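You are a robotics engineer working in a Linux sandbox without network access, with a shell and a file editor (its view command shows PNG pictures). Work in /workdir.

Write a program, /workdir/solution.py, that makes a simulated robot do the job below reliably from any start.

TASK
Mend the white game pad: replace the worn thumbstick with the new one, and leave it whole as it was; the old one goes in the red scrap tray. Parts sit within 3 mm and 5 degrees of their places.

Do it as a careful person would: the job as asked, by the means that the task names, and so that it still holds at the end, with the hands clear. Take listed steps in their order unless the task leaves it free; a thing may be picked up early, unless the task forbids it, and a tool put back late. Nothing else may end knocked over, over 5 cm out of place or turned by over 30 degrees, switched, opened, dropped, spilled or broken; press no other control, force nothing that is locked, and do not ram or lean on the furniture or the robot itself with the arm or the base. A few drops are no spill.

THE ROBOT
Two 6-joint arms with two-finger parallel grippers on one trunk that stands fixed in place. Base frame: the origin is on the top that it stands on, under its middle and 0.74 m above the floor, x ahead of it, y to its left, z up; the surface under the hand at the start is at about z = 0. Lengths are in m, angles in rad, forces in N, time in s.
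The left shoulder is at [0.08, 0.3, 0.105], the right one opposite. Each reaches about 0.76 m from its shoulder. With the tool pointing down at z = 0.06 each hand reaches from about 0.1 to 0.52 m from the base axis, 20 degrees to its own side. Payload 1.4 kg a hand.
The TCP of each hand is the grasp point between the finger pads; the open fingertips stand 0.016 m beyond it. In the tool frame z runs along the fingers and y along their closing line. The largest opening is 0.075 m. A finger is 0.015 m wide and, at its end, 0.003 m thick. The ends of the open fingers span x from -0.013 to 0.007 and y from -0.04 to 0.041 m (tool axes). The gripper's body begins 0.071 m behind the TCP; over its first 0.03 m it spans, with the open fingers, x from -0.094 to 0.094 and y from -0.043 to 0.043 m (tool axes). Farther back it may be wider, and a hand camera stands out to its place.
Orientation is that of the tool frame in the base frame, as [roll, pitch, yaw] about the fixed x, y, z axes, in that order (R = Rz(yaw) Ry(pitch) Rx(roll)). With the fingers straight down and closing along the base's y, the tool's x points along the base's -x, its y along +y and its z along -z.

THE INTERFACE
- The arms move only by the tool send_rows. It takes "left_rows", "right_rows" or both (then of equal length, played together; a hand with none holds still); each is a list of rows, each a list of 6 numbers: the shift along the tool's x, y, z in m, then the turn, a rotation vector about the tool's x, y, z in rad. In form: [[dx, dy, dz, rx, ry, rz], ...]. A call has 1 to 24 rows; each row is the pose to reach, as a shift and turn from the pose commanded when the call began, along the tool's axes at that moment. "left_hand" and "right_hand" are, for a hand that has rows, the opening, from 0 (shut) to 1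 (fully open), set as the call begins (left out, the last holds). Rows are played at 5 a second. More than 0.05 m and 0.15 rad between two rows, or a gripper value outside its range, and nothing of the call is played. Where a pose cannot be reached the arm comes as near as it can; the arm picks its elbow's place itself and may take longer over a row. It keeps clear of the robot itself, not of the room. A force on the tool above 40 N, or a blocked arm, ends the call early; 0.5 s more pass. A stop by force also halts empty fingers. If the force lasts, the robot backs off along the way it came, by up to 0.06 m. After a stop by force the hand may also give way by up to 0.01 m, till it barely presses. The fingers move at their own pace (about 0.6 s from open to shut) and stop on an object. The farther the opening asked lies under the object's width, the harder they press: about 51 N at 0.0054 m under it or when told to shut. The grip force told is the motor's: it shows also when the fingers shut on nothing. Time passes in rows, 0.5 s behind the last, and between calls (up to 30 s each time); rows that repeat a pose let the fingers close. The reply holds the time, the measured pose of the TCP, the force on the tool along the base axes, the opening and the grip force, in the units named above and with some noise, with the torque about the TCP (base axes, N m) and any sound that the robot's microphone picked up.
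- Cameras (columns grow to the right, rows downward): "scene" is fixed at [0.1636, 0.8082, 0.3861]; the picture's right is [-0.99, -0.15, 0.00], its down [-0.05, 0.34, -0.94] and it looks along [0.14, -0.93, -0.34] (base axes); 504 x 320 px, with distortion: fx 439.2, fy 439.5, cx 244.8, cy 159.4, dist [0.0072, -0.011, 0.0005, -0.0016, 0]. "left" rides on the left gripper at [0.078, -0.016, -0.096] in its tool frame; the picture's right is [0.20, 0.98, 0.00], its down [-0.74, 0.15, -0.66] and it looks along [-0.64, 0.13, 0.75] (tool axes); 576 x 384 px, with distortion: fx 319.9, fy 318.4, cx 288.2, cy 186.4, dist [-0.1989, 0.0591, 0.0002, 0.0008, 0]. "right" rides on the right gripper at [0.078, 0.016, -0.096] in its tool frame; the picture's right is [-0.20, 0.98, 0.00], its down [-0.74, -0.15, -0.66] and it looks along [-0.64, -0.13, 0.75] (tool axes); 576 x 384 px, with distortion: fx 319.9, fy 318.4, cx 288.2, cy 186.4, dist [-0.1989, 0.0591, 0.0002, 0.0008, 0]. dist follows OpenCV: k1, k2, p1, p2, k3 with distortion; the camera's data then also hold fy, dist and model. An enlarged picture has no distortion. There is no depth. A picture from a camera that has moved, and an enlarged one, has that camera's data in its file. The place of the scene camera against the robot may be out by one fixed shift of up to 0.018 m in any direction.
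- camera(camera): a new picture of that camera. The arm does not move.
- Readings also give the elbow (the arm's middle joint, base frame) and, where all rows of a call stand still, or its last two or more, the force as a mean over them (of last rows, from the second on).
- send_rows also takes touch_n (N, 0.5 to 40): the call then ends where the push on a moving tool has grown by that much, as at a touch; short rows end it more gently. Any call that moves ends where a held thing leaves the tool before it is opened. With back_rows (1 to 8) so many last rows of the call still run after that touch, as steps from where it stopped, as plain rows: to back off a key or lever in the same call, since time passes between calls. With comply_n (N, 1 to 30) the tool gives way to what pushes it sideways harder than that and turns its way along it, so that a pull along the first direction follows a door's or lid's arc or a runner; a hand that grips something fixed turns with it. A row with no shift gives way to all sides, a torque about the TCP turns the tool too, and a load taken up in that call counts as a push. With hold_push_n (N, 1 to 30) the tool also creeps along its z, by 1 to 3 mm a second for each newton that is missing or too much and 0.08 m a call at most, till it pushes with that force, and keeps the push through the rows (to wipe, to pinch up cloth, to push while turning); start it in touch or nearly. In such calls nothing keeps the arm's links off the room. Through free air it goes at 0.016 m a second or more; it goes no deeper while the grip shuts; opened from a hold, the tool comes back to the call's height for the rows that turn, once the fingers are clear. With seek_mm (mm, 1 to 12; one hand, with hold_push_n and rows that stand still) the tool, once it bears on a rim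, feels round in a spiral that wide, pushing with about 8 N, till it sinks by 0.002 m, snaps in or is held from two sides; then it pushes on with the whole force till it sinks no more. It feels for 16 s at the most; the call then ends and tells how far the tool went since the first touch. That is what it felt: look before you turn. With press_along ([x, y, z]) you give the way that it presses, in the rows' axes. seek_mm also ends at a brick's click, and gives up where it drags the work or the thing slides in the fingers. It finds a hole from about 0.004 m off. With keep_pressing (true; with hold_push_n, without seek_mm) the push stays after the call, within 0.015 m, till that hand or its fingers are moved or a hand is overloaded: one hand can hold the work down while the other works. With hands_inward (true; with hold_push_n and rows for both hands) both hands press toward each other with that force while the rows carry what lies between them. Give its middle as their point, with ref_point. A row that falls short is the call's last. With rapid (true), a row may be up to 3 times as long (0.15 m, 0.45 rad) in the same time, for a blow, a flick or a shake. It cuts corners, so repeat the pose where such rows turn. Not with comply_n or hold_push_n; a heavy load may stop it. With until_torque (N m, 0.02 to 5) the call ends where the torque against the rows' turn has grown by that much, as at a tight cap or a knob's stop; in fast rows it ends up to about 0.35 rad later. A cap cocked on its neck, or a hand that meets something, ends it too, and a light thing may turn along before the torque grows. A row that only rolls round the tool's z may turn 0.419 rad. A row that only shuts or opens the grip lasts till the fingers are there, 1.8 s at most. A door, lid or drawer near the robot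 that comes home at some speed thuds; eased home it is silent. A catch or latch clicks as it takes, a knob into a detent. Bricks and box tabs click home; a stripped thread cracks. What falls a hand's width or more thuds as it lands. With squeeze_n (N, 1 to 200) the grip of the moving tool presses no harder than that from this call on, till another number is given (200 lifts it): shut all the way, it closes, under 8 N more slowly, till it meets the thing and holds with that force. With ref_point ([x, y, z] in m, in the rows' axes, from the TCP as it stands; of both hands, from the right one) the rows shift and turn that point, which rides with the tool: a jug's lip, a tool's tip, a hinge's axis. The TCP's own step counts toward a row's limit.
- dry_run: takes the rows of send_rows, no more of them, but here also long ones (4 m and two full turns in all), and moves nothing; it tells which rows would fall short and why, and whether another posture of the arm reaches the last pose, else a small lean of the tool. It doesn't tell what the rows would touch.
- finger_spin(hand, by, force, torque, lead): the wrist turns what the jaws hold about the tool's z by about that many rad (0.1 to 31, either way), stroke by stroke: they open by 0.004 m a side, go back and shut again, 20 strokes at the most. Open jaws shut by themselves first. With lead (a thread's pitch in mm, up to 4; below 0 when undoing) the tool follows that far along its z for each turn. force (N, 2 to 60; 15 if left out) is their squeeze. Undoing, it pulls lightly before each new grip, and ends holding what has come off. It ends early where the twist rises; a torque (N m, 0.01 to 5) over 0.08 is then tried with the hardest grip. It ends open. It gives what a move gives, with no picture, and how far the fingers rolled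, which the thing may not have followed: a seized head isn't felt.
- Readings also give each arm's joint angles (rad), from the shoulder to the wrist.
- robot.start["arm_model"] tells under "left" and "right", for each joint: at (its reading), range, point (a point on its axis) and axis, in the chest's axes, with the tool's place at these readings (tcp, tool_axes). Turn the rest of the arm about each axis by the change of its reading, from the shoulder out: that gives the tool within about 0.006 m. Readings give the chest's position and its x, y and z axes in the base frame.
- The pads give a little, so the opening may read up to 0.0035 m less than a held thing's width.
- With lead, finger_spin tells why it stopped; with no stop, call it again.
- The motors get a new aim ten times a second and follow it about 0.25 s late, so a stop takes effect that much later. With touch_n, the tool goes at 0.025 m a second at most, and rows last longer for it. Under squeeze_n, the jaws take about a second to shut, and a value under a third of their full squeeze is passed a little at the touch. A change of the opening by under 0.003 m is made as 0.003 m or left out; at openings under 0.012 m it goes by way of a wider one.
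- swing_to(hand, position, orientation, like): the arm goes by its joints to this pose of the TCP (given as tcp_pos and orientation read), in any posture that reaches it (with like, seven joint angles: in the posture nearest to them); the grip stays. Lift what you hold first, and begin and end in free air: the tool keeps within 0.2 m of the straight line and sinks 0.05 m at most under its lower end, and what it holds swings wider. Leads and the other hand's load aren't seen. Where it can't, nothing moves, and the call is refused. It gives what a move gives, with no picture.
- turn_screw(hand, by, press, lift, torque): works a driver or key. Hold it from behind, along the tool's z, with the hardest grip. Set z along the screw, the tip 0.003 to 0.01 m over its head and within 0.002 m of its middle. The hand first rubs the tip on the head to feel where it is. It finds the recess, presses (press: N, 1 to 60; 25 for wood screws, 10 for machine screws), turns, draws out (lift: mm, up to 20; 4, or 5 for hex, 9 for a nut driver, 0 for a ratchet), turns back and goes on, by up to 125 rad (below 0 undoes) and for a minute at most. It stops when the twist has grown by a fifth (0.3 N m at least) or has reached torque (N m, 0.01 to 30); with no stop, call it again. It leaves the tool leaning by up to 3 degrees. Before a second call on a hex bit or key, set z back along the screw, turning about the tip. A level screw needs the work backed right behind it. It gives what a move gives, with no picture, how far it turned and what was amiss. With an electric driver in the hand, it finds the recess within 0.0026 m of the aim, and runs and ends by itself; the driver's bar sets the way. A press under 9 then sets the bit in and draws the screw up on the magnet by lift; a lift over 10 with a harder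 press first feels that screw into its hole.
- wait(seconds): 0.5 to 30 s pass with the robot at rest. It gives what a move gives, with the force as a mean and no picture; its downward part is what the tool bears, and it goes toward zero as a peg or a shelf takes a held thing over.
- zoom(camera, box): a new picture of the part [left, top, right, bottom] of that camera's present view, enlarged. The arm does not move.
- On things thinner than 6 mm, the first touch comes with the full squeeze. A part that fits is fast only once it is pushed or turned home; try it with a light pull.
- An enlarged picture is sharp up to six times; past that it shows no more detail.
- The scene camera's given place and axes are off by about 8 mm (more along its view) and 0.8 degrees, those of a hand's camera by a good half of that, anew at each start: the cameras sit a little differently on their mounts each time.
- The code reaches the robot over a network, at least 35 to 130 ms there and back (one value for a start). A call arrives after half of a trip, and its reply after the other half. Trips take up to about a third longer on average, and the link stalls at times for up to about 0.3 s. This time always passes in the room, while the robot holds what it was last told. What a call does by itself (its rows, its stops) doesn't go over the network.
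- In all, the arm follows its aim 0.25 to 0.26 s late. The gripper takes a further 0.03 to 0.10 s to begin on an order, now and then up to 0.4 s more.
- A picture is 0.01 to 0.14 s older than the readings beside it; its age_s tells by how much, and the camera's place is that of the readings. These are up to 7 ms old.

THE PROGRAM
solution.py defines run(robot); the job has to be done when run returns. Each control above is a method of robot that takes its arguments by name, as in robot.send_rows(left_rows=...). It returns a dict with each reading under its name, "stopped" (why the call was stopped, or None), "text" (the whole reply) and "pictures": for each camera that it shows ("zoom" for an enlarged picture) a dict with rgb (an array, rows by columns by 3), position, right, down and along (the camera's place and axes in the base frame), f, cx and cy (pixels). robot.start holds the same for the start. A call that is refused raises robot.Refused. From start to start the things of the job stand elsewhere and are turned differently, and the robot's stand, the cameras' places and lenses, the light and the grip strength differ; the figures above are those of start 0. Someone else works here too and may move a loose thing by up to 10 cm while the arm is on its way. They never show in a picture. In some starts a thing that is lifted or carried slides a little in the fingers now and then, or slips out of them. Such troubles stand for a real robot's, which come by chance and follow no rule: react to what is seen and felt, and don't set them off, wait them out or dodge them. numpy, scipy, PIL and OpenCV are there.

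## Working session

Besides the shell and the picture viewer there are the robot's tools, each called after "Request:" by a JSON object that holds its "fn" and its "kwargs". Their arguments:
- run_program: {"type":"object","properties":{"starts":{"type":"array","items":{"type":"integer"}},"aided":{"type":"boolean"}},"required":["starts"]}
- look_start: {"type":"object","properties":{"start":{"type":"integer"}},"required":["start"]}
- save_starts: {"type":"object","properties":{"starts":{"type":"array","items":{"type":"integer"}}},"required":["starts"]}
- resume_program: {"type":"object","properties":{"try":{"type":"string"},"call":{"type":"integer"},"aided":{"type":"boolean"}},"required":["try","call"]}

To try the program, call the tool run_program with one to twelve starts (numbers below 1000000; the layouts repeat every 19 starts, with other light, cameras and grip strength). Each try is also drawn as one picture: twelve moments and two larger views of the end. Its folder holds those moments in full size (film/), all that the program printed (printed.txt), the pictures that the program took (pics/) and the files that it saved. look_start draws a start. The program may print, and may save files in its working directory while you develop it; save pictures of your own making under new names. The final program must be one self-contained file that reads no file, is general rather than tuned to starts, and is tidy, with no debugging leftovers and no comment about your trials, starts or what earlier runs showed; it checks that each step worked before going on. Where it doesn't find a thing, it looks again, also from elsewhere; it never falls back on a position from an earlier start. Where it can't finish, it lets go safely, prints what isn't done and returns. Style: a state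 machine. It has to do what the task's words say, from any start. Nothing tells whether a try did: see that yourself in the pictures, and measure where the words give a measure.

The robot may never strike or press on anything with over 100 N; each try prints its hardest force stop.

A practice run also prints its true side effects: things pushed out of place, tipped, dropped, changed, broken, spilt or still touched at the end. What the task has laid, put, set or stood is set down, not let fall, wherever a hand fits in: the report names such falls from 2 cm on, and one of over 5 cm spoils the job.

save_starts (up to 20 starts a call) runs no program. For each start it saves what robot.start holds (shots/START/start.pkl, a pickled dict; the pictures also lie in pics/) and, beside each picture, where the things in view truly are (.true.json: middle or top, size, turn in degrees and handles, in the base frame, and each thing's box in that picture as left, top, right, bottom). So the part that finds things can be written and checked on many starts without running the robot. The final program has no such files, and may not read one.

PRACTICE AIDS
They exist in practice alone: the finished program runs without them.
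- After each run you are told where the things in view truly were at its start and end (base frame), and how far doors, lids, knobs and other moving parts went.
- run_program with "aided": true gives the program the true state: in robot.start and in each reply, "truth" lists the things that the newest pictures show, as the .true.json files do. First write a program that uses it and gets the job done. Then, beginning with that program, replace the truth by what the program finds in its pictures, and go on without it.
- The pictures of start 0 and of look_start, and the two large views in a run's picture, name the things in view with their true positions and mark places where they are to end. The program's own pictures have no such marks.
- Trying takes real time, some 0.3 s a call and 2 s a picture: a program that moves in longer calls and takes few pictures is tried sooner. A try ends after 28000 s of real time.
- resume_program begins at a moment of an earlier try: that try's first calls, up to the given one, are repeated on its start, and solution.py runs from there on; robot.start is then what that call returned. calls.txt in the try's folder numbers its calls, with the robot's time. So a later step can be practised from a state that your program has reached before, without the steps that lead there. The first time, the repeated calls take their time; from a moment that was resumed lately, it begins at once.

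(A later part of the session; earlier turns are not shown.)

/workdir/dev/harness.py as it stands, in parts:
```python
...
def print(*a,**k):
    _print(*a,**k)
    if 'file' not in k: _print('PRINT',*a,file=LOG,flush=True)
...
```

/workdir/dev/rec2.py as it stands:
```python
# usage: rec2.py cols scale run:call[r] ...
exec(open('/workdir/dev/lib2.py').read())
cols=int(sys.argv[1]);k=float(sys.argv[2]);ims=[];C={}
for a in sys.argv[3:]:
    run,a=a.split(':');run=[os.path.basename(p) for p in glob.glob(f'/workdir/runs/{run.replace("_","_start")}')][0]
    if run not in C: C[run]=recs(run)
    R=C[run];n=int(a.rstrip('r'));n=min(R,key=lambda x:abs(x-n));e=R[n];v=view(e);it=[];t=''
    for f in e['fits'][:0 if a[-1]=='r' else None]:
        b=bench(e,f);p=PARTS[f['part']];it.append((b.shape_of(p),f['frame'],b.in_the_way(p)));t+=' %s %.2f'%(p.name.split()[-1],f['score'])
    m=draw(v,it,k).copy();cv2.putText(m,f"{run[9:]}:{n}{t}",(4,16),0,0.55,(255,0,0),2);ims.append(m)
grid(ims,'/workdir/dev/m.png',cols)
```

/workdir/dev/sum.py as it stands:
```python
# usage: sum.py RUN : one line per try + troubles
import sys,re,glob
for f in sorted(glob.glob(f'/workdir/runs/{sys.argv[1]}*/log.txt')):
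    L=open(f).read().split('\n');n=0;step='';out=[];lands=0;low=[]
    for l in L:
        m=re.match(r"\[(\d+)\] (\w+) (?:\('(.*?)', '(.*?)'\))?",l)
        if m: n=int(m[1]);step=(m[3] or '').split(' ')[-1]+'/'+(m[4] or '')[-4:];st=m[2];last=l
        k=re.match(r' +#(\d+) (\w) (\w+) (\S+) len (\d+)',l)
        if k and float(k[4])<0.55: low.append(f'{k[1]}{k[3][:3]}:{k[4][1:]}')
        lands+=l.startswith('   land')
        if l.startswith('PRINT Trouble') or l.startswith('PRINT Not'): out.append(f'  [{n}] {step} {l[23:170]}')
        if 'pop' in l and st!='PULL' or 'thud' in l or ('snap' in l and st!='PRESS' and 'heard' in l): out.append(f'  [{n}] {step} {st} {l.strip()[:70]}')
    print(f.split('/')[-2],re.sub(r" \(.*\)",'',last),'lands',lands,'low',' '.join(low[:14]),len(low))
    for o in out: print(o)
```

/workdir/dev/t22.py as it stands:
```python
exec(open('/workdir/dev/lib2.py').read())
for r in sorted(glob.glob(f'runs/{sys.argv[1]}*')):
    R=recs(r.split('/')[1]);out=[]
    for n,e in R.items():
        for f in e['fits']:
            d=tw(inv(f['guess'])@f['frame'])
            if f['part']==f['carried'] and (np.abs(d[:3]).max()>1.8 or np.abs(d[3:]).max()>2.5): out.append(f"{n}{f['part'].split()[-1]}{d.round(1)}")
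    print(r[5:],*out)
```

Request:
{"fn": "run_program", "kwargs": {"starts": [33,34,35,36,37,38,39,42,47,48,49,50]}}

```text
start 33: the program ran to its end; ended at 1701 s after 1007 calls; force stops 0; side effects: none; picture: runs/041_start33/film.png
truly, at the start (base frame, m): game pad body middle [0.341, 0.176, 0.029], turned -110.0 degrees; thumbstick middle [0.337, -0.082, 0.027], turned 136.0 degrees; thumbstick middle [0.346, 0.146, 0.041], turned -110.0 degrees; stick bracket middle [0.359, 0.169, 0.029], turned -110.0 degrees; face plate middle [0.362, 0.168, 0.033], turned -110.0 degrees; direction cross middle [0.388, 0.213, 0.051], turned -110.0 degrees; worn thumbstick middle [0.364, 0.195, 0.041], turned -110.0 degrees; red scrap tray middle [0.355, -0.19, 0.019], turned -90.0 degrees; beige work mat middle [0.355, 0.065, 0.003], turned -90.0 degrees; black video plug middle [0.399, 0.55, 0.006], turned 180.0 degrees; black video plug middle [0.361, 0.55, 0.006], turned -180.0 degrees; white usb plug middle [0.436, 0.55, 0.006], turned -180.0 degrees; yellow network plug middle [0.324, 0.548, 0.007], turned 180.0 degrees; white usb plug middle [0.474, 0.55, 0.006], turned 180.0 degrees; blue usb plug middle [0.511, 0.55, 0.006], turned -180.0 degrees; yellow network plug middle [0.286, 0.548, 0.007], turned -180.0 degrees
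truly, at the end (base frame, m): game pad body middle [0.299, 0.05, 0.029], turned -38.0 degrees; stick bracket middle [0.311, 0.066, 0.029], turned -38.0 degrees; face plate middle [0.313, 0.068, 0.033], turned -38.0 degrees; direction cross middle [0.278, 0.106, 0.051], turned -37.0 degrees; worn thumbstick middle [0.356, -0.191, 0.031], turned -2.0 degrees; red scrap tray middle [0.355, -0.19, 0.019], turned -90.0 degrees; beige work mat middle [0.355, 0.065, 0.003], turned -90.0 degrees; yellow network plug middle [0.324, 0.548, 0.007], turned 180.0 degrees; yellow network plug middle [0.286, 0.548, 0.007], turned -180.0 degrees; black video plug middle [0.361, 0.55, 0.006], turned -180.0 degrees; green audio plug middle [0.249, 0.548, 0.006], turned 180.0 degrees; black video plug middle [0.399, 0.55, 0.006], turned 180.0 degrees; white usb plug middle [0.436, 0.55, 0.006], turned -180.0 degrees; white usb plug middle [0.474, 0.55, 0.006], turned 180.0 degrees; blue usb plug middle [0.511, 0.55, 0.006], turned -180.0 degrees; blue usb plug middle [0.549, 0.55, 0.006], turned 180.0 degrees
Done: new thumbstick aside
Done: game pad to the work place
Done: direction cross aside
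Done: button disc aside
Done: face plate aside
Done: lock cap aside
Done: stick bracket aside
Done: worn thumbstick into the tray
Done: new thumbstick onto its seat
Done: stick bracket onto its seat
Done: lock cap onto its seat
Done: face plate onto its seat
Done: direction cross onto its seat
Trouble in state 'press': the left arm was stopped: stopped in row 3 (left hand): the arm was blocked; the commanded pose is now the measured one
Trouble in state 'locate': the button disc is nowhere to be seen
Trouble in state 'locate': the button disc is nowhere to be seen
Trouble in state 'locate': the button disc is nowhere to be seen
Trouble in state 'locate': the button disc is nowhere to be seen
Not done: button disc onto its seat
Not done: game pad back

start 34: the program ran to its end; ended at 199 s after 99 calls; force stops 0; side effects: gamepad cross is still touched; picture: runs/041_start34/film.png
truly, at the start (base frame, m): game pad body middle [0.356, 0.108, 0.029], turned -76.0 degrees; thumbstick middle [0.225, -0.045, 0.027], turned -90.0 degrees; thumbstick middle [0.377, 0.087, 0.041], turned -76.0 degrees; face plate middle [0.377, 0.114, 0.033], turned -76.0 degrees; direction cross middle [0.374, 0.165, 0.051], turned -76.0 degrees; button disc middle [0.399, 0.066, 0.052], turned -76.0 degrees; worn thumbstick middle [0.364, 0.137, 0.041], turned -76.0 degrees; red scrap tray top [0.305, -0.14, 0.01], turned -90.0 degrees; red scrap tray middle [0.305, -0.14, 0.019], turned -90.0 degrees; beige work mat middle [0.305, 0.115, 0.003], turned -90.0 degrees; game pad leaflet middle [0.618, 0.059, 0.133], turned -77.0 degrees; white usb plug middle [0.424, 0.6, 0.006], turned 180.0 degrees; blue usb plug middle [0.461, 0.6, 0.006], turned -180.0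 degrees; blue usb plug middle [0.499, 0.6, 0.006], turned 180.0 degrees
truly, at the end (base frame, m): game pad body middle [0.314, 0.052, 0.036], turned -32.0 degrees; thumbstick middle [0.225, -0.045, 0.027], turned -90.0 degrees; thumbstick middle [0.344, 0.05, 0.047], turned -32.0 degrees; stick bracket middle [0.324, 0.068, 0.037], turned -32.0 degrees; face plate middle [0.326, 0.071, 0.041], turned -32.0 degrees; direction cross middle [0.288, 0.104, 0.063], turned -32.0 degrees; button disc middle [0.374, 0.05, 0.056], turned -32.0 degrees; worn thumbstick middle [0.301, 0.078, 0.05], turned -32.0 degrees; red scrap tray top [0.305, -0.14, 0.01], turned -90.0 degrees; beige work mat middle [0.305, 0.115, 0.003], turned -90.0 degrees; red scrap tray middle [0.305, -0.14, 0.019], turned -90.0 degrees; game pad leaflet middle [0.618, 0.059, 0.133], turned -77.0 degrees
Done: new thumbstick aside
Done: game pad to the work place
Trouble in state 'grasp': the left arm was stopped: stopped in row 4 (left hand): the held thing left the tool; the commanded pose is now the measured one
Trouble in state 'recover': the right arm was stopped: right hand out of reach, approached as far as the arm can: row 2 (row 2: the arm would meet the other arm; short by 0.006 m and 0.017 rad)
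Trouble in state 'locate': a move of the right arm was refused: it found no way there; nothing moved
Trouble in state 'locate': a move of the right arm was refused: it found no way there; nothing moved
Trouble in state 'grasp': the left arm was stopped: stopped in row 5 (left hand): the held thing left the tool; the commanded pose is now the measured one
While giving up: the right arm was stopped: right hand out of reach, approached as far as the arm can: row 2 (row 2: the arm would meet the other arm; short by 0.004 m and 0.017 rad)
While giving up: the right arm was stopped: right hand out of reach, approached as far as the arm can: row 1 (row 1: the arm would meet the other arm; short by 0.013 m and 0.017 rad)
While giving up: a move of the left arm was refused: it found no way there; nothing moved
Not done: direction cross aside
Not done: button disc aside
Not done: face plate aside
Not done: lock cap aside
Not done: stick bracket aside
Not done: worn thumbstick into the tray
Not done: new thumbstick onto its seat
Not done: stick bracket onto its seat
Not done: lock cap onto its seat
Not done: face plate onto its seat
Not done: direction cross onto its seat
Not done: button disc onto its seat
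Not done: game pad back

start 35: the program ran to its end; ended at 729 s after 450 calls; force stops 0; side effects: none; picture: runs/041_start35/film.png
truly, at the start (base frame, m): game pad body middle [0.296, 0.197, 0.029], turned -118.0 degrees; thumbstick middle [0.298, 0.167, 0.041], turned -118.0 degrees; face plate middle [0.316, 0.187, 0.033], turned -118.0 degrees; direction cross middle [0.348, 0.228, 0.051], turned -118.0 degrees; button disc middle [0.3, 0.137, 0.052], turned -118.0 degrees; worn thumbstick middle [0.322, 0.213, 0.041], turned -118.0 degrees; red scrap tray middle [0.305, -0.19, 0.019], turned -90.0 degrees; beige work mat middle [0.305, 0.065, 0.003], turned -90.0 degrees; white usb plug middle [0.386, 0.55, 0.006], turned -180.0 degrees; white usb plug middle [0.424, 0.55, 0.006], turned 180.0 degrees; black video plug middle [0.349, 0.55, 0.006], turned 180.0 degrees; blue usb plug middle [0.461, 0.55, 0.006], turned -180.0 degrees; black video plug middle [0.311, 0.55, 0.006], turned -180.0 degrees; blue usb plug middle [0.499, 0.55, 0.006], turned 180.0 degrees; yellow network plug middle [0.274, 0.548, 0.007], turned 180.0 degrees; yellow network plug middle [0.236, 0.548, 0.007], turned -180.0 degrees
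truly, at the end (base frame, m): game pad body middle [0.289, 0.197, 0.029], turned -118.0 degrees; thumbstick middle [0.315, 0.213, 0.041], turned 62.0 degrees; thumbstick middle [0.291, 0.167, 0.041], turned -118.0 degrees; stick bracket middle [0.307, 0.188, 0.029], turned -118.0 degrees; face plate middle [0.309, 0.186, 0.033], turned -118.0 degrees; direction cross middle [0.341, 0.227, 0.051], turned -118.0 degrees; button disc middle [0.293, 0.137, 0.052], turned -118.0 degrees; worn thumbstick middle [0.306, -0.191, 0.031], turned -94.0 degrees; red scrap tray top [0.305, -0.19, 0.01], turned -90.0 degrees; red scrap tray middle [0.305, -0.19, 0.019], turned -90.0 degrees; black video plug middle [0.311, 0.55, 0.006], turned -180.0 degrees; black video plug middle [0.349, 0.55, 0.006], turned 180.0 degrees; yellow network plug middle [0.274, 0.548, 0.007], turned 180.0 degrees; white usb plug middle [0.386, 0.55, 0.006], turned -180.0 degrees; yellow network plug middle [0.236, 0.548, 0.007], turned -180.0 degrees; white usb plug middle [0.424, 0.55, 0.006], turned 180.0 degrees
Done: new thumbstick aside
Done: game pad to the work place
Done: direction cross aside
Done: button disc aside
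Done: face plate aside
Done: lock cap aside
Done: stick bracket aside
Done: worn thumbstick into the tray
Done: new thumbstick onto its seat
Done: stick bracket onto its seat
Done: lock cap onto its seat
Done: face plate onto its seat
Done: direction cross onto its seat
Done: button disc onto its seat
Done: game pad back
The game pad is mended.

start 36: the program ran to its end; ended at 778 s after 480 calls; force stops 0; side effects: none; picture: runs/041_start36/film.png
truly, at the start (base frame, m): game pad body middle [0.305, 0.192, 0.029], turned -119.0 degrees; thumbstick middle [0.225, -0.095, 0.027], turned -90.0 degrees; thumbstick middle [0.306, 0.162, 0.041], turned -119.0 degrees; face plate middle [0.325, 0.181, 0.033], turned -119.0 degrees; direction cross middle [0.357, 0.221, 0.051], turned -119.0 degrees; button disc middle [0.308, 0.132, 0.052], turned -119.0 degrees; worn thumbstick middle [0.331, 0.207, 0.041], turned -119.0 degrees; red scrap tray middle [0.305, -0.19, 0.019], turned -90.0 degrees; beige work mat middle [0.305, 0.065, 0.003], turned -90.0 degrees; white usb plug middle [0.386, 0.55, 0.006], turned -180.0 degrees; white usb plug middle [0.424, 0.55, 0.006], turned 180.0 degrees; black video plug middle [0.349, 0.55, 0.006], turned 180.0 degrees; blue usb plug middle [0.461, 0.55, 0.006], turned -180.0 degrees; black video plug middle [0.311, 0.55, 0.006], turned -180.0 degrees; blue usb plug middle [0.499, 0.55, 0.006], turned 180.0 degrees; yellow network plug middle [0.274, 0.548, 0.007], turned 180.0 degrees
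truly, at the end (base frame, m): game pad body middle [0.301, 0.193, 0.029], turned -118.0 degrees; thumbstick middle [0.327, 0.209, 0.041], turned 152.0 degrees; thumbstick middle [0.303, 0.163, 0.041], turned -118.0 degrees; stick bracket middle [0.319, 0.184, 0.029], turned -118.0 degrees; face plate middle [0.321, 0.183, 0.033], turned -118.0 degrees; direction cross middle [0.353, 0.224, 0.051], turned -118.0 degrees; button disc middle [0.306, 0.134, 0.052], turned -118.0 degrees; worn thumbstick middle [0.285, -0.192, 0.031], turned 2.0 degrees; red scrap tray top [0.305, -0.19, 0.01], turned -90.0 degrees; red scrap tray middle [0.305, -0.19, 0.019], turned -90.0 degrees; black video plug middle [0.311, 0.55, 0.006], turned -180.0 degrees; black video plug middle [0.349, 0.55, 0.006], turned 180.0 degrees; yellow network plug middle [0.274, 0.548, 0.007], turned 180.0 degrees; white usb plug middle [0.386, 0.55, 0.006], turned -180.0 degrees; yellow network plug middle [0.236, 0.548, 0.007], turned -180.0 degrees; white usb plug middle [0.424, 0.55, 0.006], turned 180.0 degrees
Done: new thumbstick aside
Done: game pad to the work place
Done: direction cross aside
Done: button disc aside
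Done: face plate aside
Done: lock cap aside
Done: stick bracket aside
Done: worn thumbstick into the tray
Done: new thumbstick onto its seat
Done: stick bracket onto its seat
Done: lock cap onto its seat
Done: face plate onto its seat
Done: direction cross onto its seat
Done: button disc onto its seat
Done: game pad back
The game pad is mended.

start 37: the program ran to its end; ended at 888 s after 526 calls; force stops 0; side effects: none; picture: runs/041_start37/film.png
truly, at the start (base frame, m): game pad body middle [0.406, 0.095, 0.029], turned -109.0 degrees; thumbstick middle [0.275, -0.045, 0.027], turned -90.0 degrees; thumbstick middle [0.413, 0.065, 0.041], turned -109.0 degrees; stick bracket middle [0.425, 0.089, 0.029], turned -109.0 degrees; face plate middle [0.428, 0.088, 0.033], turned -109.0 degrees; direction cross middle [0.453, 0.133, 0.051], turned -109.0 degrees; button disc middle [0.42, 0.037, 0.052], turned -109.0 degrees; worn thumbstick middle [0.43, 0.115, 0.041], turned -109.0 degrees; red scrap tray top [0.355, -0.14, 0.01], turned -90.0 degrees; red scrap tray middle [0.355, -0.14, 0.019], turned -90.0 degrees; beige work mat middle [0.355, 0.115, 0.003], turned -90.0 degrees; black video plug middle [0.399, 0.6, 0.006], turned 180.0 degrees; white usb plug middle [0.436, 0.6, 0.006], turned -180.0 degrees; white usb plug middle [0.474, 0.6, 0.006], turned 180.0 degrees; blue usb plug middle [0.511, 0.6, 0.006], turned -180.0 degrees; blue usb plug middle [0.549, 0.6, 0.006], turned 180.0 degrees
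truly, at the end (base frame, m): game pad body middle [0.401, 0.094, 0.029], turned -109.0 degrees; thumbstick middle [0.424, 0.113, 0.041], turned 161.0 degrees; thumbstick middle [0.408, 0.064, 0.041], turned -109.0 degrees; stick bracket middle [0.42, 0.087, 0.029], turned -108.0 degrees; face plate middle [0.423, 0.087, 0.033], turned -109.0 degrees; direction cross middle [0.447, 0.132, 0.051], turned -108.0 degrees; button disc middle [0.415, 0.036, 0.052], turned -109.0 degrees; worn thumbstick middle [0.354, -0.152, 0.031], turned 1.0 degrees; red scrap tray top [0.355, -0.14, 0.01], turned -90.0 degrees; red scrap tray middle [0.355, -0.14, 0.019], turned -90.0 degrees; beige work mat middle [0.355, 0.115, 0.003], turned -90.0 degrees; black video plug middle [0.361, 0.6, 0.006], turned -180.0 degrees; black video plug middle [0.399, 0.6, 0.006], turned 180.0 degrees; white usb plug middle [0.436, 0.6, 0.006], turned -180.0 degrees; white usb plug middle [0.474, 0.6, 0.006], turned 180.0 degrees; blue usb plug middle [0.511, 0.6, 0.006], turned -180.0 degrees
Done: new thumbstick aside
Done: game pad to the work place
Done: direction cross aside
Done: button disc aside
Done: face plate aside
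Done: lock cap aside
Done: stick bracket aside
Done: worn thumbstick into the tray
Done: new thumbstick onto its seat
Done: stick bracket onto its seat
Done: lock cap onto its seat
Done: face plate onto its seat
Done: direction cross onto its seat
Done: button disc onto its seat
Done: game pad back
The game pad is mended.

start 38: the program ran to its end; ended at 717 s after 448 calls; force stops 0; side effects: none; picture: runs/041_start38/film.png
truly, at the start (base frame, m): game pad body middle [0.262, 0.23, 0.029], turned -82.0 degrees; thumbstick middle [0.225, -0.045, 0.027], turned -90.0 degrees; thumbstick middle [0.281, 0.206, 0.041], turned -82.0 degrees; stick bracket middle [0.282, 0.233, 0.029], turned -82.0 degrees; face plate middle [0.285, 0.233, 0.033], turned -82.0 degrees; direction cross middle [0.287, 0.285, 0.051], turned -82.0 degrees; button disc middle [0.301, 0.184, 0.052], turned -82.0 degrees; worn thumbstick middle [0.274, 0.258, 0.041], turned -82.0 degrees; red scrap tray top [0.305, -0.14, 0.01], turned -90.0 degrees; red scrap tray middle [0.305, -0.14, 0.019], turned -90.0 degrees; beige work mat middle [0.305, 0.115, 0.003], turned -90.0 degrees; game pad leaflet middle [0.589, 0.149, 0.133], turned -93.0 degrees; white usb plug middle [0.424, 0.6, 0.006], turned 180.0 degrees; blue usb plug middle [0.461, 0.6, 0.006], turned -180.0 degrees; blue usb plug middle [0.499, 0.6, 0.006], turned 180.0 degrees
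truly, at the end (base frame, m): game pad body middle [0.26, 0.225, 0.029], turned -83.0 degrees; thumbstick middle [0.273, 0.252, 0.041], turned -173.0 degrees; thumbstick middle [0.279, 0.2, 0.041], turned -83.0 degrees; stick bracket middle [0.28, 0.227, 0.029], turned -83.0 degrees; face plate middle [0.283, 0.228, 0.033], turned -83.0 degrees; direction cross middle [0.285, 0.279, 0.051], turned -82.0 degrees; button disc middle [0.298, 0.178, 0.052], turned -83.0 degrees; worn thumbstick middle [0.305, -0.14, 0.031], turned 0.0 degrees; red scrap tray top [0.305, -0.14, 0.01], turned -90.0 degrees; red scrap tray middle [0.305, -0.14, 0.019], turned -90.0 degrees; beige work mat middle [0.305, 0.115, 0.003], turned -90.0 degrees; white usb plug middle [0.424, 0.6, 0.006], turned 180.0 degrees; game pad leaflet middle [0.589, 0.149, 0.133], turned -93.0 degrees; blue usb plug middle [0.461, 0.6, 0.006], turned -180.0 degrees; blue usb plug middle [0.499, 0.6, 0.006], turned 180.0 degrees; blue usb lead middle [0.48, 0.722, 0.003]
Done: new thumbstick aside
Done: game pad to the work place
Done: direction cross aside
Done: button disc aside
Done: face plate aside
Done: lock cap aside
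Done: stick bracket aside
Done: worn thumbstick into the tray
Done: new thumbstick onto its seat
Done: stick bracket onto its seat
Done: lock cap onto its seat
Done: face plate onto its seat
Done: direction cross onto its seat
Done: button disc onto its seat
Done: game pad back
The game pad is mended.

start 39: the program ran to its end; ended at 442 s after 252 calls; force stops 0; side effects: none; picture: runs/041_start39/film.png
truly, at the start (base frame, m): game pad body middle [0.312, 0.154, 0.029], turned -68.0 degrees; thumbstick middle [0.275, -0.145, 0.027], turned -90.0 degrees; thumbstick middle [0.336, 0.136, 0.041], turned -68.0 degrees; face plate middle [0.333, 0.162, 0.033], turned -68.0 degrees; direction cross middle [0.322, 0.213, 0.051], turned -68.0 degrees; button disc middle [0.36, 0.119, 0.052], turned -68.0 degrees; worn thumbstick middle [0.317, 0.184, 0.041], turned -68.0 degrees; red scrap tray top [0.355, -0.24, 0.01], turned -90.0 degrees; red scrap tray middle [0.355, -0.24, 0.019], turned -90.0 degrees; black video plug middle [0.399, 0.5, 0.006], turned 180.0 degrees; black video plug middle [0.361, 0.5, 0.006], turned -180.0 degrees; white usb plug middle [0.436, 0.5, 0.006], turned -180.0 degrees; yellow network plug middle [0.324, 0.498, 0.007], turned 180.0 degrees; white usb plug middle [0.474, 0.5, 0.006], turned 180.0 degrees; yellow network plug middle [0.286, 0.498, 0.007], turned -180.0 degrees; blue usb plug middle [0.511, 0.5, 0.006], turned -180.0 degrees
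truly, at the end (base frame, m): game pad body middle [0.312, 0.054, 0.029], turned -31.0 degrees; thumbstick middle [0.276, -0.146, 0.027], turned -90.0 degrees; thumbstick middle [0.342, 0.054, 0.041], turned -31.0 degrees; stick bracket middle [0.367, 0.293, 0.01], turned -32.0 degrees; face plate middle [0.372, 0.201, 0.019], turned -32.0 degrees; direction cross middle [0.257, 0.191, 0.011], turned -31.0 degrees; button disc middle [0.272, 0.236, 0.011], turned -31.0 degrees; worn thumbstick middle [0.351, -0.242, 0.031], turned -1.0 degrees; red scrap tray top [0.355, -0.24, 0.01], turned -90.0 degrees; red scrap tray middle [0.355, -0.24, 0.019], turned -90.0 degrees; beige work mat middle [0.355, 0.015, 0.003], turned -90.0 degrees; game pad leaflet middle [0.683, -0.1, 0.133], turned -89.0 degrees; banner middle [0.225, -0.1, -0.379], turned -90.0 degrees; blue work mat middle [0.34, 0.15, -0.259], turned -90.0 degrees; banner middle [0.225, 0.0, -0.379], turned -90.0 degrees
Done: new thumbstick aside
Done: game pad to the work place
Done: direction cross aside
Done: button disc aside
Done: face plate aside
Done: lock cap aside
Done: stick bracket aside
Done: worn thumbstick into the tray
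Trouble in state 'grasp': the fingers do not get into place around the new thumbstick
Trouble in state 'carry': the left arm cannot reach [ 279. -148.   57.]
Trouble in state 'unload': the left arm cannot reach [ 279. -148.   57.]
Trouble in state 'unload': the left arm cannot reach [ 279. -148.   57.]
Trouble in state 'unload': the left arm cannot reach [ 279. -148.   57.]
While giving up: the left arm cannot reach [ 278. -148.   47.]
While giving up: the left arm cannot reach [ 278. -148.   40.]
Not done: new thumbstick onto its seat
Not done: stick bracket onto its seat
Not done: lock cap onto its seat
Not done: face plate onto its seat
Not done: direction cross onto its seat
Not done: button disc onto its seat
Not done: game pad back

start 42: the program ran to its end; ended at 835 s after 489 calls; force stops 0; side effects: none; picture: runs/041_start42/film.png
truly, at the start (base frame, m): game pad body middle [0.404, 0.133, 0.029], turned -43.0 degrees; thumbstick middle [0.275, -0.145, 0.027], turned -90.0 degrees; thumbstick middle [0.433, 0.127, 0.041], turned -43.0 degrees; stick bracket middle [0.417, 0.148, 0.029], turned -43.0 degrees; face plate middle [0.419, 0.15, 0.033], turned -43.0 degrees; direction cross middle [0.387, 0.191, 0.051], turned -43.0 degrees; button disc middle [0.463, 0.122, 0.052], turned -43.0 degrees; worn thumbstick middle [0.395, 0.162, 0.041], turned -43.0 degrees; red scrap tray top [0.355, -0.24, 0.01], turned -90.0 degrees; red scrap tray middle [0.355, -0.24, 0.019], turned -90.0 degrees; black video plug middle [0.399, 0.5, 0.006], turned 180.0 degrees; black video plug middle [0.361, 0.5, 0.006], turned -180.0 degrees; white usb plug middle [0.436, 0.5, 0.006], turned -180.0 degrees; yellow network plug middle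 [0.324, 0.498, 0.007], turned 180.0 degrees; white usb plug middle [0.474, 0.5, 0.006], turned 180.0 degrees; blue usb plug middle [0.511, 0.5, 0.006], turned -180.0 degrees
truly, at the end (base frame, m): game pad body middle [0.402, 0.124, 0.029], turned -44.0 degrees; thumbstick middle [0.394, 0.153, 0.041], turned -133.0 degrees; thumbstick middle [0.432, 0.117, 0.041], turned -44.0 degrees; stick bracket middle [0.417, 0.138, 0.029], turned -44.0 degrees; face plate middle [0.418, 0.14, 0.033], turned -44.0 degrees; direction cross middle [0.387, 0.182, 0.051], turned -43.0 degrees; button disc middle [0.461, 0.112, 0.052], turned -44.0 degrees; worn thumbstick middle [0.356, -0.239, 0.031], turned -94.0 degrees; red scrap tray top [0.355, -0.24, 0.01], turned -90.0 degrees; red scrap tray middle [0.355, -0.24, 0.019], turned -90.0 degrees; yellow network plug middle [0.324, 0.498, 0.007], turned 180.0 degrees; black video plug middle [0.361, 0.5, 0.006], turned -180.0 degrees; black video plug middle [0.399, 0.5, 0.006], turned 180.0 degrees; white usb plug middle [0.436, 0.5, 0.006], turned -180.0 degrees; white usb plug middle [0.474, 0.5, 0.006], turned 180.0 degrees; blue usb plug middle [0.511, 0.5, 0.006], turned -180.0 degrees
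Done: new thumbstick aside
Done: game pad to the work place
Done: direction cross aside
Done: button disc aside
Done: face plate aside
Done: lock cap aside
Done: stick bracket aside
Trouble in state 'lift': the worn thumbstick has not come clear of the pad
Done: worn thumbstick into the tray
Done: new thumbstick onto its seat
Done: stick bracket onto its seat
Done: lock cap onto its seat
Done: face plate onto its seat
Done: direction cross onto its seat
Done: button disc onto its seat
Done: game pad back
The game pad is mended.

start 47: the program ran to its end; ended at 1080 s after 790 calls; force stops 0; side effects: none; picture: runs/041_start47/film.png
truly, at the start (base frame, m): game pad body middle [0.405, 0.182, 0.029], turned -75.0 degrees; thumbstick middle [0.275, -0.045, 0.027], turned -90.0 degrees; thumbstick middle [0.427, 0.161, 0.041], turned -75.0 degrees; stick bracket middle [0.425, 0.187, 0.029], turned -75.0 degrees; face plate middle [0.427, 0.188, 0.033], turned -75.0 degrees; direction cross middle [0.423, 0.239, 0.051], turned -75.0 degrees; button disc middle [0.449, 0.141, 0.052], turned -75.0 degrees; worn thumbstick middle [0.414, 0.211, 0.041], turned -75.0 degrees; red scrap tray top [0.355, -0.14, 0.01], turned -90.0 degrees; red scrap tray middle [0.355, -0.14, 0.019], turned -90.0 degrees; beige work mat middle [0.355, 0.115, 0.003], turned -90.0 degrees; black video plug middle [0.399, 0.6, 0.006], turned 180.0 degrees; white usb plug middle [0.436, 0.6, 0.006], turned -180.0 degrees; white usb plug middle [0.474, 0.6, 0.006], turned 180.0 degrees; game pad leaflet middle [0.668, 0.087, 0.133], turned -91.0 degrees; blue usb plug middle [0.511, 0.6, 0.006], turned -180.0 degrees
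truly, at the end (base frame, m): game pad body middle [0.306, 0.053, 0.029], turned -35.0 degrees; thumbstick middle [0.294, 0.081, 0.041], turned -125.0 degrees; thumbstick middle [0.336, 0.051, 0.041], turned -35.0 degrees; stick bracket middle [0.318, 0.07, 0.029], turned -35.0 degrees; lock cap middle [0.315, 0.072, 0.039], turned -58.0 degrees; face plate middle [0.369, 0.201, 0.019], turned -35.0 degrees; direction cross middle [0.254, 0.191, 0.011], turned -34.0 degrees; button disc middle [0.267, 0.236, 0.011], turned -34.0 degrees; worn thumbstick middle [0.36, -0.14, 0.031], turned 0.0 degrees; red scrap tray top [0.355, -0.14, 0.01], turned -90.0 degrees; red scrap tray middle [0.355, -0.14, 0.019], turned -90.0 degrees; beige work mat middle [0.355, 0.115, 0.003], turned -90.0 degrees; yellow network plug middle [0.324, 0.598, 0.007], turned 180.0 degrees; black video plug middle [0.361, 0.6, 0.006], turned -180.0 degrees; yellow network plug middle [0.286, 0.598, 0.007], turned -180.0 degrees; black video plug middle [0.399, 0.6, 0.006], turned 180.0 degrees
Done: new thumbstick aside
Done: game pad to the work place
Done: direction cross aside
Done: button disc aside
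Done: face plate aside
Done: lock cap aside
Done: stick bracket aside
Done: worn thumbstick into the tray
Done: new thumbstick onto its seat
Done: stick bracket onto its seat
Trouble in state 'inspect': the lock cap is not on its seat
Trouble in state 'locate': the lock cap is nowhere to be seen
Trouble in state 'locate': the lock cap is nowhere to be seen
Trouble in state 'locate': the lock cap is nowhere to be seen
Trouble in state 'locate': the lock cap is nowhere to be seen
Not done: lock cap onto its seat
Not done: face plate onto its seat
Not done: direction cross onto its seat
Not done: button disc onto its seat
Not done: game pad back

start 48: the program ran to its end; ended at 1342 s after 565 calls; force stops 0; side effects: none; picture: runs/041_start48/film.png
truly, at the start (base frame, m): game pad body middle [0.342, 0.184, 0.029], turned -136.0 degrees; thumbstick middle [0.275, -0.095, 0.027], turned -90.0 degrees; thumbstick middle [0.335, 0.155, 0.041], turned -136.0 degrees; stick bracket middle [0.356, 0.17, 0.029], turned -136.0 degrees; face plate middle [0.358, 0.168, 0.033], turned -136.0 degrees; direction cross middle [0.401, 0.197, 0.051], turned -136.0 degrees; button disc middle [0.328, 0.126, 0.052], turned -136.0 degrees; worn thumbstick middle [0.372, 0.191, 0.041], turned -136.0 degrees; red scrap tray top [0.355, -0.19, 0.01], turned -90.0 degrees; red scrap tray middle [0.355, -0.19, 0.019], turned -90.0 degrees; beige work mat middle [0.355, 0.065, 0.003], turned -90.0 degrees; black video plug middle [0.399, 0.55, 0.006], turned 180.0 degrees; white usb plug middle [0.436, 0.55, 0.006], turned -180.0 degrees; white usb plug middle [0.474, 0.55, 0.006], turned 180.0 degrees; blue usb plug middle [0.511, 0.55, 0.006], turned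 -180.0 degrees; blue usb plug middle [0.549, 0.55, 0.006], turned 180.0 degrees
truly, at the end (base frame, m): game pad body middle [0.312, 0.052, 0.029], turned -36.0 degrees; thumbstick middle [0.301, 0.079, 0.043], turned -126.0 degrees; thumbstick middle [0.344, 0.048, 0.043], turned -36.0 degrees; stick bracket middle [0.399, 0.296, 0.028], turned -34.0 degrees; lock cap middle [0.265, 0.289, 0.011], turned -36.0 degrees; face plate middle [0.372, 0.197, 0.019], turned -33.0 degrees; direction cross middle [0.262, 0.192, 0.011], turned -35.0 degrees; button disc middle [0.272, 0.238, 0.011], turned -35.0 degrees; worn thumbstick middle [0.355, -0.191, 0.031], turned -1.0 degrees; red scrap tray middle [0.355, -0.19, 0.019], turned -90.0 degrees; black video plug middle [0.399, 0.55, 0.006], turned 180.0 degrees; white usb plug middle [0.436, 0.55, 0.006], turned -180.0 degrees; white usb plug middle [0.474, 0.55, 0.006], turned 180.0 degrees; beige work mat middle [0.355, 0.065, 0.003], turned -90.0 degrees; blue usb plug middle [0.511, 0.55, 0.006], turned -180.0 degrees; blue usb plug middle [0.549, 0.55, 0.006], turned 180.0 degrees
Done: new thumbstick aside
Done: game pad to the work place
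Done: direction cross aside
Done: button disc aside
Done: face plate aside
Done: lock cap aside
Done: stick bracket aside
Done: worn thumbstick into the tray
Done: new thumbstick onto its seat
Trouble in state 'fit': the stick bracket does not line up with its seat
Trouble in state 'fit': the stick bracket does not slip into place
Trouble in state 'grasp': the fingers do not get into place around the stick bracket
Trouble in state 'grasp': the fingers do not get into place around the stick bracket
Trouble in state 'find': the stick bracket is nowhere to be seen
Not done: stick bracket onto its seat
Not done: lock cap onto its seat
Not done: face plate onto its seat
Not done: direction cross onto its seat
Not done: button disc onto its seat
Not done: game pad back

start 49: the program ran to its end; ended at 982 s after 620 calls; force stops 0; side effects: none; picture: runs/041_start49/film.png
truly, at the start (base frame, m): game pad body middle [0.426, 0.082, 0.029], turned -94.0 degrees; thumbstick middle [0.334, -0.024, 0.027], turned -94.0 degrees; thumbstick middle [0.439, 0.054, 0.041], turned -94.0 degrees; stick bracket middle [0.446, 0.08, 0.029], turned -94.0 degrees; face plate middle [0.448, 0.08, 0.033], turned -94.0 degrees; direction cross middle [0.461, 0.13, 0.051], turned -94.0 degrees; button disc middle [0.453, 0.028, 0.052], turned -94.0 degrees; worn thumbstick middle [0.443, 0.106, 0.041], turned -94.0 degrees; red scrap tray top [0.355, -0.14, 0.01], turned -90.0 degrees; red scrap tray middle [0.355, -0.14, 0.019], turned -90.0 degrees; beige work mat middle [0.355, 0.115, 0.003], turned -90.0 degrees; black video plug middle [0.399, 0.6, 0.006], turned 180.0 degrees; white usb plug middle [0.436, 0.6, 0.006], turned -180.0 degrees;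 game pad leaflet middle [0.665, 0.093, 0.133], turned -79.0 degrees; white usb plug middle [0.474, 0.6, 0.006], turned 180.0 degrees; blue usb plug middle [0.511, 0.6, 0.006], turned -180.0 degrees
truly, at the end (base frame, m): game pad body middle [0.42, 0.078, 0.029], turned -94.0 degrees; thumbstick middle [0.438, 0.102, 0.041], turned 176.0 degrees; thumbstick middle [0.434, 0.051, 0.041], turned -94.0 degrees; stick bracket middle [0.44, 0.077, 0.029], turned -94.0 degrees; face plate middle [0.443, 0.076, 0.033], turned -94.0 degrees; direction cross middle [0.455, 0.127, 0.051], turned -94.0 degrees; button disc middle [0.448, 0.025, 0.052], turned -94.0 degrees; worn thumbstick middle [0.354, -0.14, 0.031], turned 0.0 degrees; red scrap tray top [0.355, -0.14, 0.01], turned -90.0 degrees; red scrap tray middle [0.355, -0.14, 0.019], turned -90.0 degrees; beige work mat middle [0.355, 0.115, 0.003], turned -90.0 degrees; yellow network plug middle [0.324, 0.598, 0.007], turned 180.0 degrees; black video plug middle [0.361, 0.6, 0.006], turned -180.0 degrees; yellow network plug middle [0.286, 0.598, 0.007], turned -180.0 degrees; black video plug middle [0.399, 0.6, 0.006], turned 180.0 degrees; white usb plug middle [0.436, 0.6, 0.006], turned -180.0 degrees
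Done: new thumbstick aside
Done: game pad to the work place
Done: direction cross aside
Done: button disc aside
Done: face plate aside
Done: lock cap aside
Done: stick bracket aside
Done: worn thumbstick into the tray
Trouble in state 'press': the new thumbstick does not snap home
No snap was heard from the new thumbstick.
Trouble in state 'press': the new thumbstick does not snap home
Done: new thumbstick onto its seat
Done: stick bracket onto its seat
Done: lock cap onto its seat
Done: face plate onto its seat
Done: direction cross onto its seat
Done: button disc onto its seat
Done: game pad back
The game pad is mended.

start 50: the program ran to its end; ended at 723 s after 445 calls; force stops 0; side effects: none; picture: runs/041_start50/film.png
truly, at the start (base frame, m): game pad body middle [0.369, 0.054, 0.029], turned -74.0 degrees; thumbstick middle [0.225, -0.045, 0.027], turned -90.0 degrees; thumbstick middle [0.391, 0.034, 0.041], turned -74.0 degrees; face plate middle [0.39, 0.06, 0.033], turned -74.0 degrees; direction cross middle [0.385, 0.112, 0.051], turned -74.0 degrees; button disc middle [0.413, 0.014, 0.052], turned -74.0 degrees; worn thumbstick middle [0.377, 0.084, 0.041], turned -74.0 degrees; red scrap tray top [0.305, -0.14, 0.01], turned -90.0 degrees; red scrap tray middle [0.305, -0.14, 0.019], turned -90.0 degrees; beige work mat middle [0.305, 0.115, 0.003], turned -90.0 degrees; white usb plug middle [0.386, 0.6, 0.006], turned -180.0 degrees; white usb plug middle [0.424, 0.6, 0.006], turned 180.0 degrees; black video plug middle [0.349, 0.6, 0.006], turned 180.0 degrees; blue usb plug middle [0.461, 0.6, 0.006], turned -180.0 degrees; blue usb plug middle [0.499, 0.6, 0.006], turned 180.0 degrees; game pad leaflet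 middle [0.631, 0.018, 0.133], turned -77.0 degrees
truly, at the end (base frame, m): game pad body middle [0.368, 0.052, 0.029], turned -71.0 degrees; thumbstick middle [0.375, 0.081, 0.041], turned -161.0 degrees; thumbstick middle [0.392, 0.032, 0.041], turned -71.0 degrees; stick bracket middle [0.388, 0.058, 0.029], turned -72.0 degrees; face plate middle [0.39, 0.059, 0.033], turned -71.0 degrees; direction cross middle [0.382, 0.11, 0.051], turned -71.0 degrees; button disc middle [0.414, 0.014, 0.052], turned -72.0 degrees; worn thumbstick middle [0.309, -0.139, 0.031], turned -3.0 degrees; red scrap tray top [0.305, -0.14, 0.01], turned -90.0 degrees; red scrap tray middle [0.305, -0.14, 0.019], turned -90.0 degrees; beige work mat middle [0.305, 0.115, 0.003], turned -90.0 degrees; black video plug middle [0.349, 0.6, 0.006], turned 180.0 degrees; white usb plug middle [0.386, 0.6, 0.006], turned -180.0 degrees; white usb plug middle [0.424, 0.6, 0.006], turned 180.0 degrees; blue usb plug middle [0.461, 0.6, 0.006], turned -180.0 degrees; blue usb plug middle [0.499, 0.6, 0.006], turned 180.0 degrees
Done: new thumbstick aside
Done: game pad to the work place
Done: direction cross aside
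Done: button disc aside
Done: face plate aside
Done: lock cap aside
Done: stick bracket aside
Done: worn thumbstick into the tray
Done: new thumbstick onto its seat
Done: stick bracket onto its seat
Done: lock cap onto its seat
Done: face plate onto its seat
Trouble in state 'grasp': the direction cross is not where it was
Done: direction cross onto its seat
Done: button disc onto its seat
Done: game pad back
The game pad is mended.
```

```bash
cd /workdir; python3 dev/sum.py 041 | cut -c1-170 | grep -v "nowhere\|cannot reach"; python3 dev/t22.py 041
```

```text
041_start33 [1007] GIVE_UP t=1697 real=2274 lands 98 low 41pad:.54 217thu:.22 222thu:.52 223thu:.51 224thu:.10 225thu:.11 407cro:.50 504dis:.14 507dis:.27 508dis:.28 509d
  [482] disc/seat 'press': the left arm was stopped: stopped in row 3 (left hand): the arm was blocked; the commanded pose is now the measured one
  [1007] disc/seat disc onto its seat
  [1007] disc/seat d back
041_start34 [94] GIVE_UP t=194 real=284 lands 8 low 16thu:.14 17thu:.19 18thu:.12 19thu:.14 4
  [53] cross/side 'grasp': the left arm was stopped: stopped in row 4 (left hand): the held thing left the tool; the commanded pose is now the measured one
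  [56] cross/side 'recover': the right arm was stopped: right hand out of reach, approached as far as the arm can: row 2 (row 2: the arm would meet the other arm; sh
  [60] cross/side 'locate': a move of the right arm was refused: it found no way there; nothing moved
  [64] cross/side 'locate': a move of the right arm was refused: it found no way there; nothing moved
  [89] cross/side 'grasp': the left arm was stopped: stopped in row 5 (left hand): the held thing left the tool; the commanded pose is now the measured one
  [94] cross/side on cross aside
  [94] cross/side disc aside
  [94] cross/side ate aside
  [94] cross/side p aside
  [94] cross/side racket aside
  [94] cross/side umbstick into the tray
  [94] cross/side mbstick onto its seat
  [94] cross/side racket onto its seat
  [94] cross/side p onto its seat
  [94] cross/side ate onto its seat
  [94] cross/side on cross onto its seat
  [94] cross/side disc onto its seat
  [94] cross/side d back
041_start35 [448] FINISH  t=722 real=1001 lands 68 low 12tra:.53 109pad:.52 2
041_start36 [478] FINISH  t=771 real=1041 lands 95 low  0
041_start37 [524] FINISH  t=881 real=1208 lands 112 low 331cap:.12 1
041_start38 [447] FINISH  t=711 real=981 lands 71 low 362cro:.46 1
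041_start39 [249] GIVE_UP t=438 real=595 lands 35 low  0
  [209] thumbstick/seat 'grasp': the fingers do not get into place around the new thumbstick
  [249] thumbstick/seat mbstick onto its seat
  [249] thumbstick/seat racket onto its seat
  [249] thumbstick/seat p onto its seat
  [249] thumbstick/seat ate onto its seat
  [249] thumbstick/seat on cross onto its seat
  [249] thumbstick/seat disc onto its seat
  [249] thumbstick/seat d back
041_start42 [488] FINISH  t=830 real=1142 lands 85 low  0
  [195] thumbstick/tray 'lift': the worn thumbstick has not come clear of the pad
041_start47 [790] GIVE_UP t=1079 real=1521 lands 32 low 268cap:.31 274cap:.12 279cap:.13 283cap:.07 284cap:.11 285cap:.12 288cap:.40 289cap:.07 290cap:.13 291cap:.13 294c
  [272] cap/seat 'inspect': the lock cap is not on its seat
  [790] cap/seat p onto its seat
  [790] cap/seat ate onto its seat
  [790] cap/seat on cross onto its seat
  [790] cap/seat disc onto its seat
  [790] cap/seat d back
041_start48 [565] GIVE_UP t=1333 real=1923 lands 130 low 308pad:.38 350pad:.51 357pad:.51 360pad:.49 372pad:.51 375pad:.47 382pad:.50 385pad:.46 389pad:.49 392pad:.48 399
  [274] bracket/seat 'fit': the stick bracket does not line up with its seat
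  [344] bracket/seat 'fit': the stick bracket does not slip into place
  [427] bracket/seat 'grasp': the fingers do not get into place around the stick bracket
  [448] bracket/seat 'grasp': the fingers do not get into place around the stick bracket
  [565] bracket/seat racket onto its seat
  [565] bracket/seat p onto its seat
  [565] bracket/seat ate onto its seat
  [565] bracket/seat on cross onto its seat
  [565] bracket/seat disc onto its seat
  [565] bracket/seat d back
041_start49 [619] FINISH  t=976 real=1456 lands 112 low 10pad:.14 11pad:.15 12pad:.14 15pad:.49 16pad:.14 17pad:.12 18pad:.14 98cro:.54 165cap:.50 9
  [166] cap/side LIFT call 169 send_rows ['heard: pop'] None
  [284] thumbstick/seat 'press': the new thumbstick does not snap home
  [341] thumbstick/seat 'press': the new thumbstick does not snap home
  [597] disc/seat RELEASE call 598 send_rows ['heard: snap'] None
041_start50 [444] FINISH  t=718 real=1023 lands 67 low 15thu:.22 16thu:.13 277cap:.46 351cro:.06 352cro:.20 5
  [349] cross/seat 'grasp': the direction cross is not where it was
041_start33 292bracket[ 0.5  0.1 -2.8  0.1 -1.4 -0.1] 330cap[-1.1  3.4  2.8 -0.5 -0.1  0. ]
041_start34
041_start35
041_start36 277bracket[-0.1 -0.  -2.4 -0.1 -0.4 -0.1] 472pad[ 2.5  0.2 -8.9  0.6  0.1  3.5]
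041_start37 342cap[-0.1  0.8  2.3  0.1 -0.  -0. ]
041_start38
041_start39 125cap[-0.2  1.  -1.8 -0.2  0.  -0. ]
041_start42 134cap[-0.1  1.1 -1.8  0.2  0.1 -0. ]
041_start47
041_start48 297bracket[-0.4 -0.3  1.6  0.2 -9.1  0.5] 301bracket[ 0.8 -0.1 -0.6 -0.7 -3.7 -0.3]
041_start49 150plate[ 0.4 -0.1 -4.1 -0.  -1.3 -0.3] 165cap[-1.4  3.6  3.2 -0.5 -0.1  0. ] 170cap[ 1.1 -2.7 -4.6  0.6  0.1 -0. ]
041_start50 265cap[-0.2  0.8  2.3 -0.1 -0.  -0. ] 277cap[-0.8  3.9  3.5 -0.7 -0.1  0. ] 365cross[-0.1  0.1  2.  -0.8  0.1 -0.8]
```

```bash
cd /workdir && python3 dev/lg.py 041_start34 38 99 -v | cut -c1-120
```

```text
041_start34
#41 l pad 0.78 len 84 d [1.2 -0.5 0.1 0.1 0.2 -0.1]
[41] NEXT t=93
PRINT Done: game pad to the work place
[41] PLAN ('direction cross', 'aside') t=93 real=180
way left [285. 107. 40. -35. 0.] -> [260. 190. 0. -35. 0.] True
[41] STEADY t=93
#45 r pad 0.64 len 76 d [1. 1.8 8.8 1. -1.7 4.4]
#47 r pad 0.67 len 65 d [-1.3 -0.2 -0.3 0. -0.1 -0.]
land [0.1 2.8 0.2 -0.4 0.1 0.2] sag [-1. -1. -2. -0. -1. -2.]
#49 r pad 0.63 len 65 d [-0.6 0.3 0.8 0.2 0.1 0.]
from z 51.1
dip 3.9 z 51.2 [-2. 0.1 5.4]
strain right -10 [-1.4 0.2 3. 0.4 -0.3 0.1] [-1.8 -1.5 11.5]
[51] FIND t=116
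#53 l pad 0.75 len 74 d [-1.8 -0.3 -0. 0.2 -0.2 -3.5]
[53] GRASP t=120
land [-0.3 -0.1 0.3 -0. -0. -0.1] sag [-0. -0. -5. 3. -4. -4.]
#55 l pad 0.77 len 64 d [-0. -0.2 0.1 0.1 0. -0.]
call 56 send_rows [] stopped in row 4 (left hand): the held thing left the tool; the commanded pose is now the measured 
PRINT Trouble in state 'grasp': the left arm was stopped: stopped in row 4 (left hand): the held thing left the tool; th
[56] RECOVER t=126
strain right 0 [2.5 -46.3 -12.4 9.8 0.6 0.1] [-0.3 0.6 -5.9]
call 58 send_rows ['right hand out of reach, approached as far as the arm can: row 2 (row 2: the arm would meet the othe
PRINT Trouble in state 'recover': the right arm was stopped: right hand out of reach, approached as far as the arm can: 
[58] RECOVER t=128
grip (36,) w 35.6
[60] LOCATE t=132
PRINT Trouble in state 'locate': a move of the right arm was refused: it found no way there; nothing moved
[62] RECOVER t=134
grip (36,) w 35.6
[64] LOCATE t=137
PRINT Trouble in state 'locate': a move of the right arm was refused: it found no way there; nothing moved
[66] RECOVER t=138
grip (36,) w 35.6
[68] LOCATE t=142
#76 l pad 0.78 len 73 d [0.6 0.5 0. -0. -0. -0.2]
#77 l cross 0.78 len 70 d [-0. 0.1 -0.3 -0.4 0.6 1.]
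OFF direction cross [-0. 0.1 -0.3 -0.4 0.6 1.]
[77] PLAN ('direction cross', 'aside') t=158 real=243
way left [283. 106. 40. -35. 0.] -> [260. 190. 0. -35. 0.] True
[77] STEADY t=158
#81 r pad 0.67 len 77 d [4. -0.2 -0.2 -0. 0. 2.9]
#83 r pad 0.67 len 65 d [-1. -0.1 -0.7 -0.1 -0.1 -0.1]
land [-1.2 1.7 1.6 0.1 0.1 -0.1] sag [-3. -6. -3. 6. -4. -3.]
#85 r pad 0.62 len 64 d [-1.1 0.5 0.9 0.1 0. 0.]
from z 51.1
dip 3.9 z 50.8 [-1.8 -1.4 3.2]
strain right -10 [-1.4 0.8 1.5 0.1 -0.4 -0.] [-1.7 -2.2 10.]
[87] FIND t=181
#89 l pad 0.75 len 77 d [-2.3 0.1 -0.1 0. 0.1 -2.8]
[89] GRASP t=185
land [-0.3 0.1 1. 0. 0.2 0.2] sag [-0. -2. -4. 4. -3. -2.]
#91 l pad 0.76 len 64 d [-0.2 0.2 0.1 -0. 0. 0.1]
land [-0.2 0.1 0.6 0. 0.1 0.2] sag [-0. -4. -4. 3. -3. -0.]
#93 l pad 0.77 len 64 d [0.1 -0. 0.1 -0. -0. -0.]
call 94 send_rows [] stopped in row 5 (left hand): the held thing left the tool; the commanded pose is now the measured 
PRINT Trouble in state 'grasp': the left arm was stopped: stopped in row 5 (left hand): the held thing left the tool; th
[94] GIVE_UP t=194
strain right 0 [1.7 -46.3 -11.6 9.8 0.4 -0.1] [0.7 1.8 -4.7]
call 96 send_rows ['right hand out of reach, approached as far as the arm can: row 2 (row 2: the arm would meet the othe
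PRINT While giving up: the right arm was stopped: right hand out of reach, approached as far as the arm can: row 2 (row 
call 97 send_rows ['right hand out of reach, approached as far as the arm can: row 1 (row 1: the arm would meet the othe
PRINT While giving up: the right arm was stopped: right hand out of reach, approached as far as the arm can: row 1 (row 
PRINT While giving up: a move of the left arm was refused: it found no way there; nothing moved
PRINT Not done: direction cross aside
PRINT Not done: button disc aside
PRINT Not done: face plate aside
PRINT Not done: lock cap aside
PRINT Not done: stick bracket aside
PRINT Not done: worn thumbstick into the tray
PRINT Not done: new thumbstick onto its seat
PRINT Not done: stick bracket onto its seat
PRINT Not done: lock cap onto its seat
PRINT Not done: face plate onto its seat
PRINT Not done: direction cross onto its seat
PRINT Not done: button disc onto its seat
PRINT Not done: game pad back
```

```bash
cd /workdir && sed -i "s/or l.startswith('PRINT Not')//" dev/sum.py && python3 dev/rec2.py 3 0.75 041_34:49 041_34:53r 041_34:55r && cp dev/m.png dev/m2.png; python3 - <<'EOF'
import cv2,numpy as np,glob
a=cv2.imread('/workdir/dev/m2.png');f=cv2.imread('/workdir/runs/041_start34/film.png')
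print(f.shape)
cv2.imwrite('/workdir/dev/m.png',np.vstack([a[:,:1280],f[600:,:1280]]))
EOF
```

```text
(1000, 1280, 3)
```

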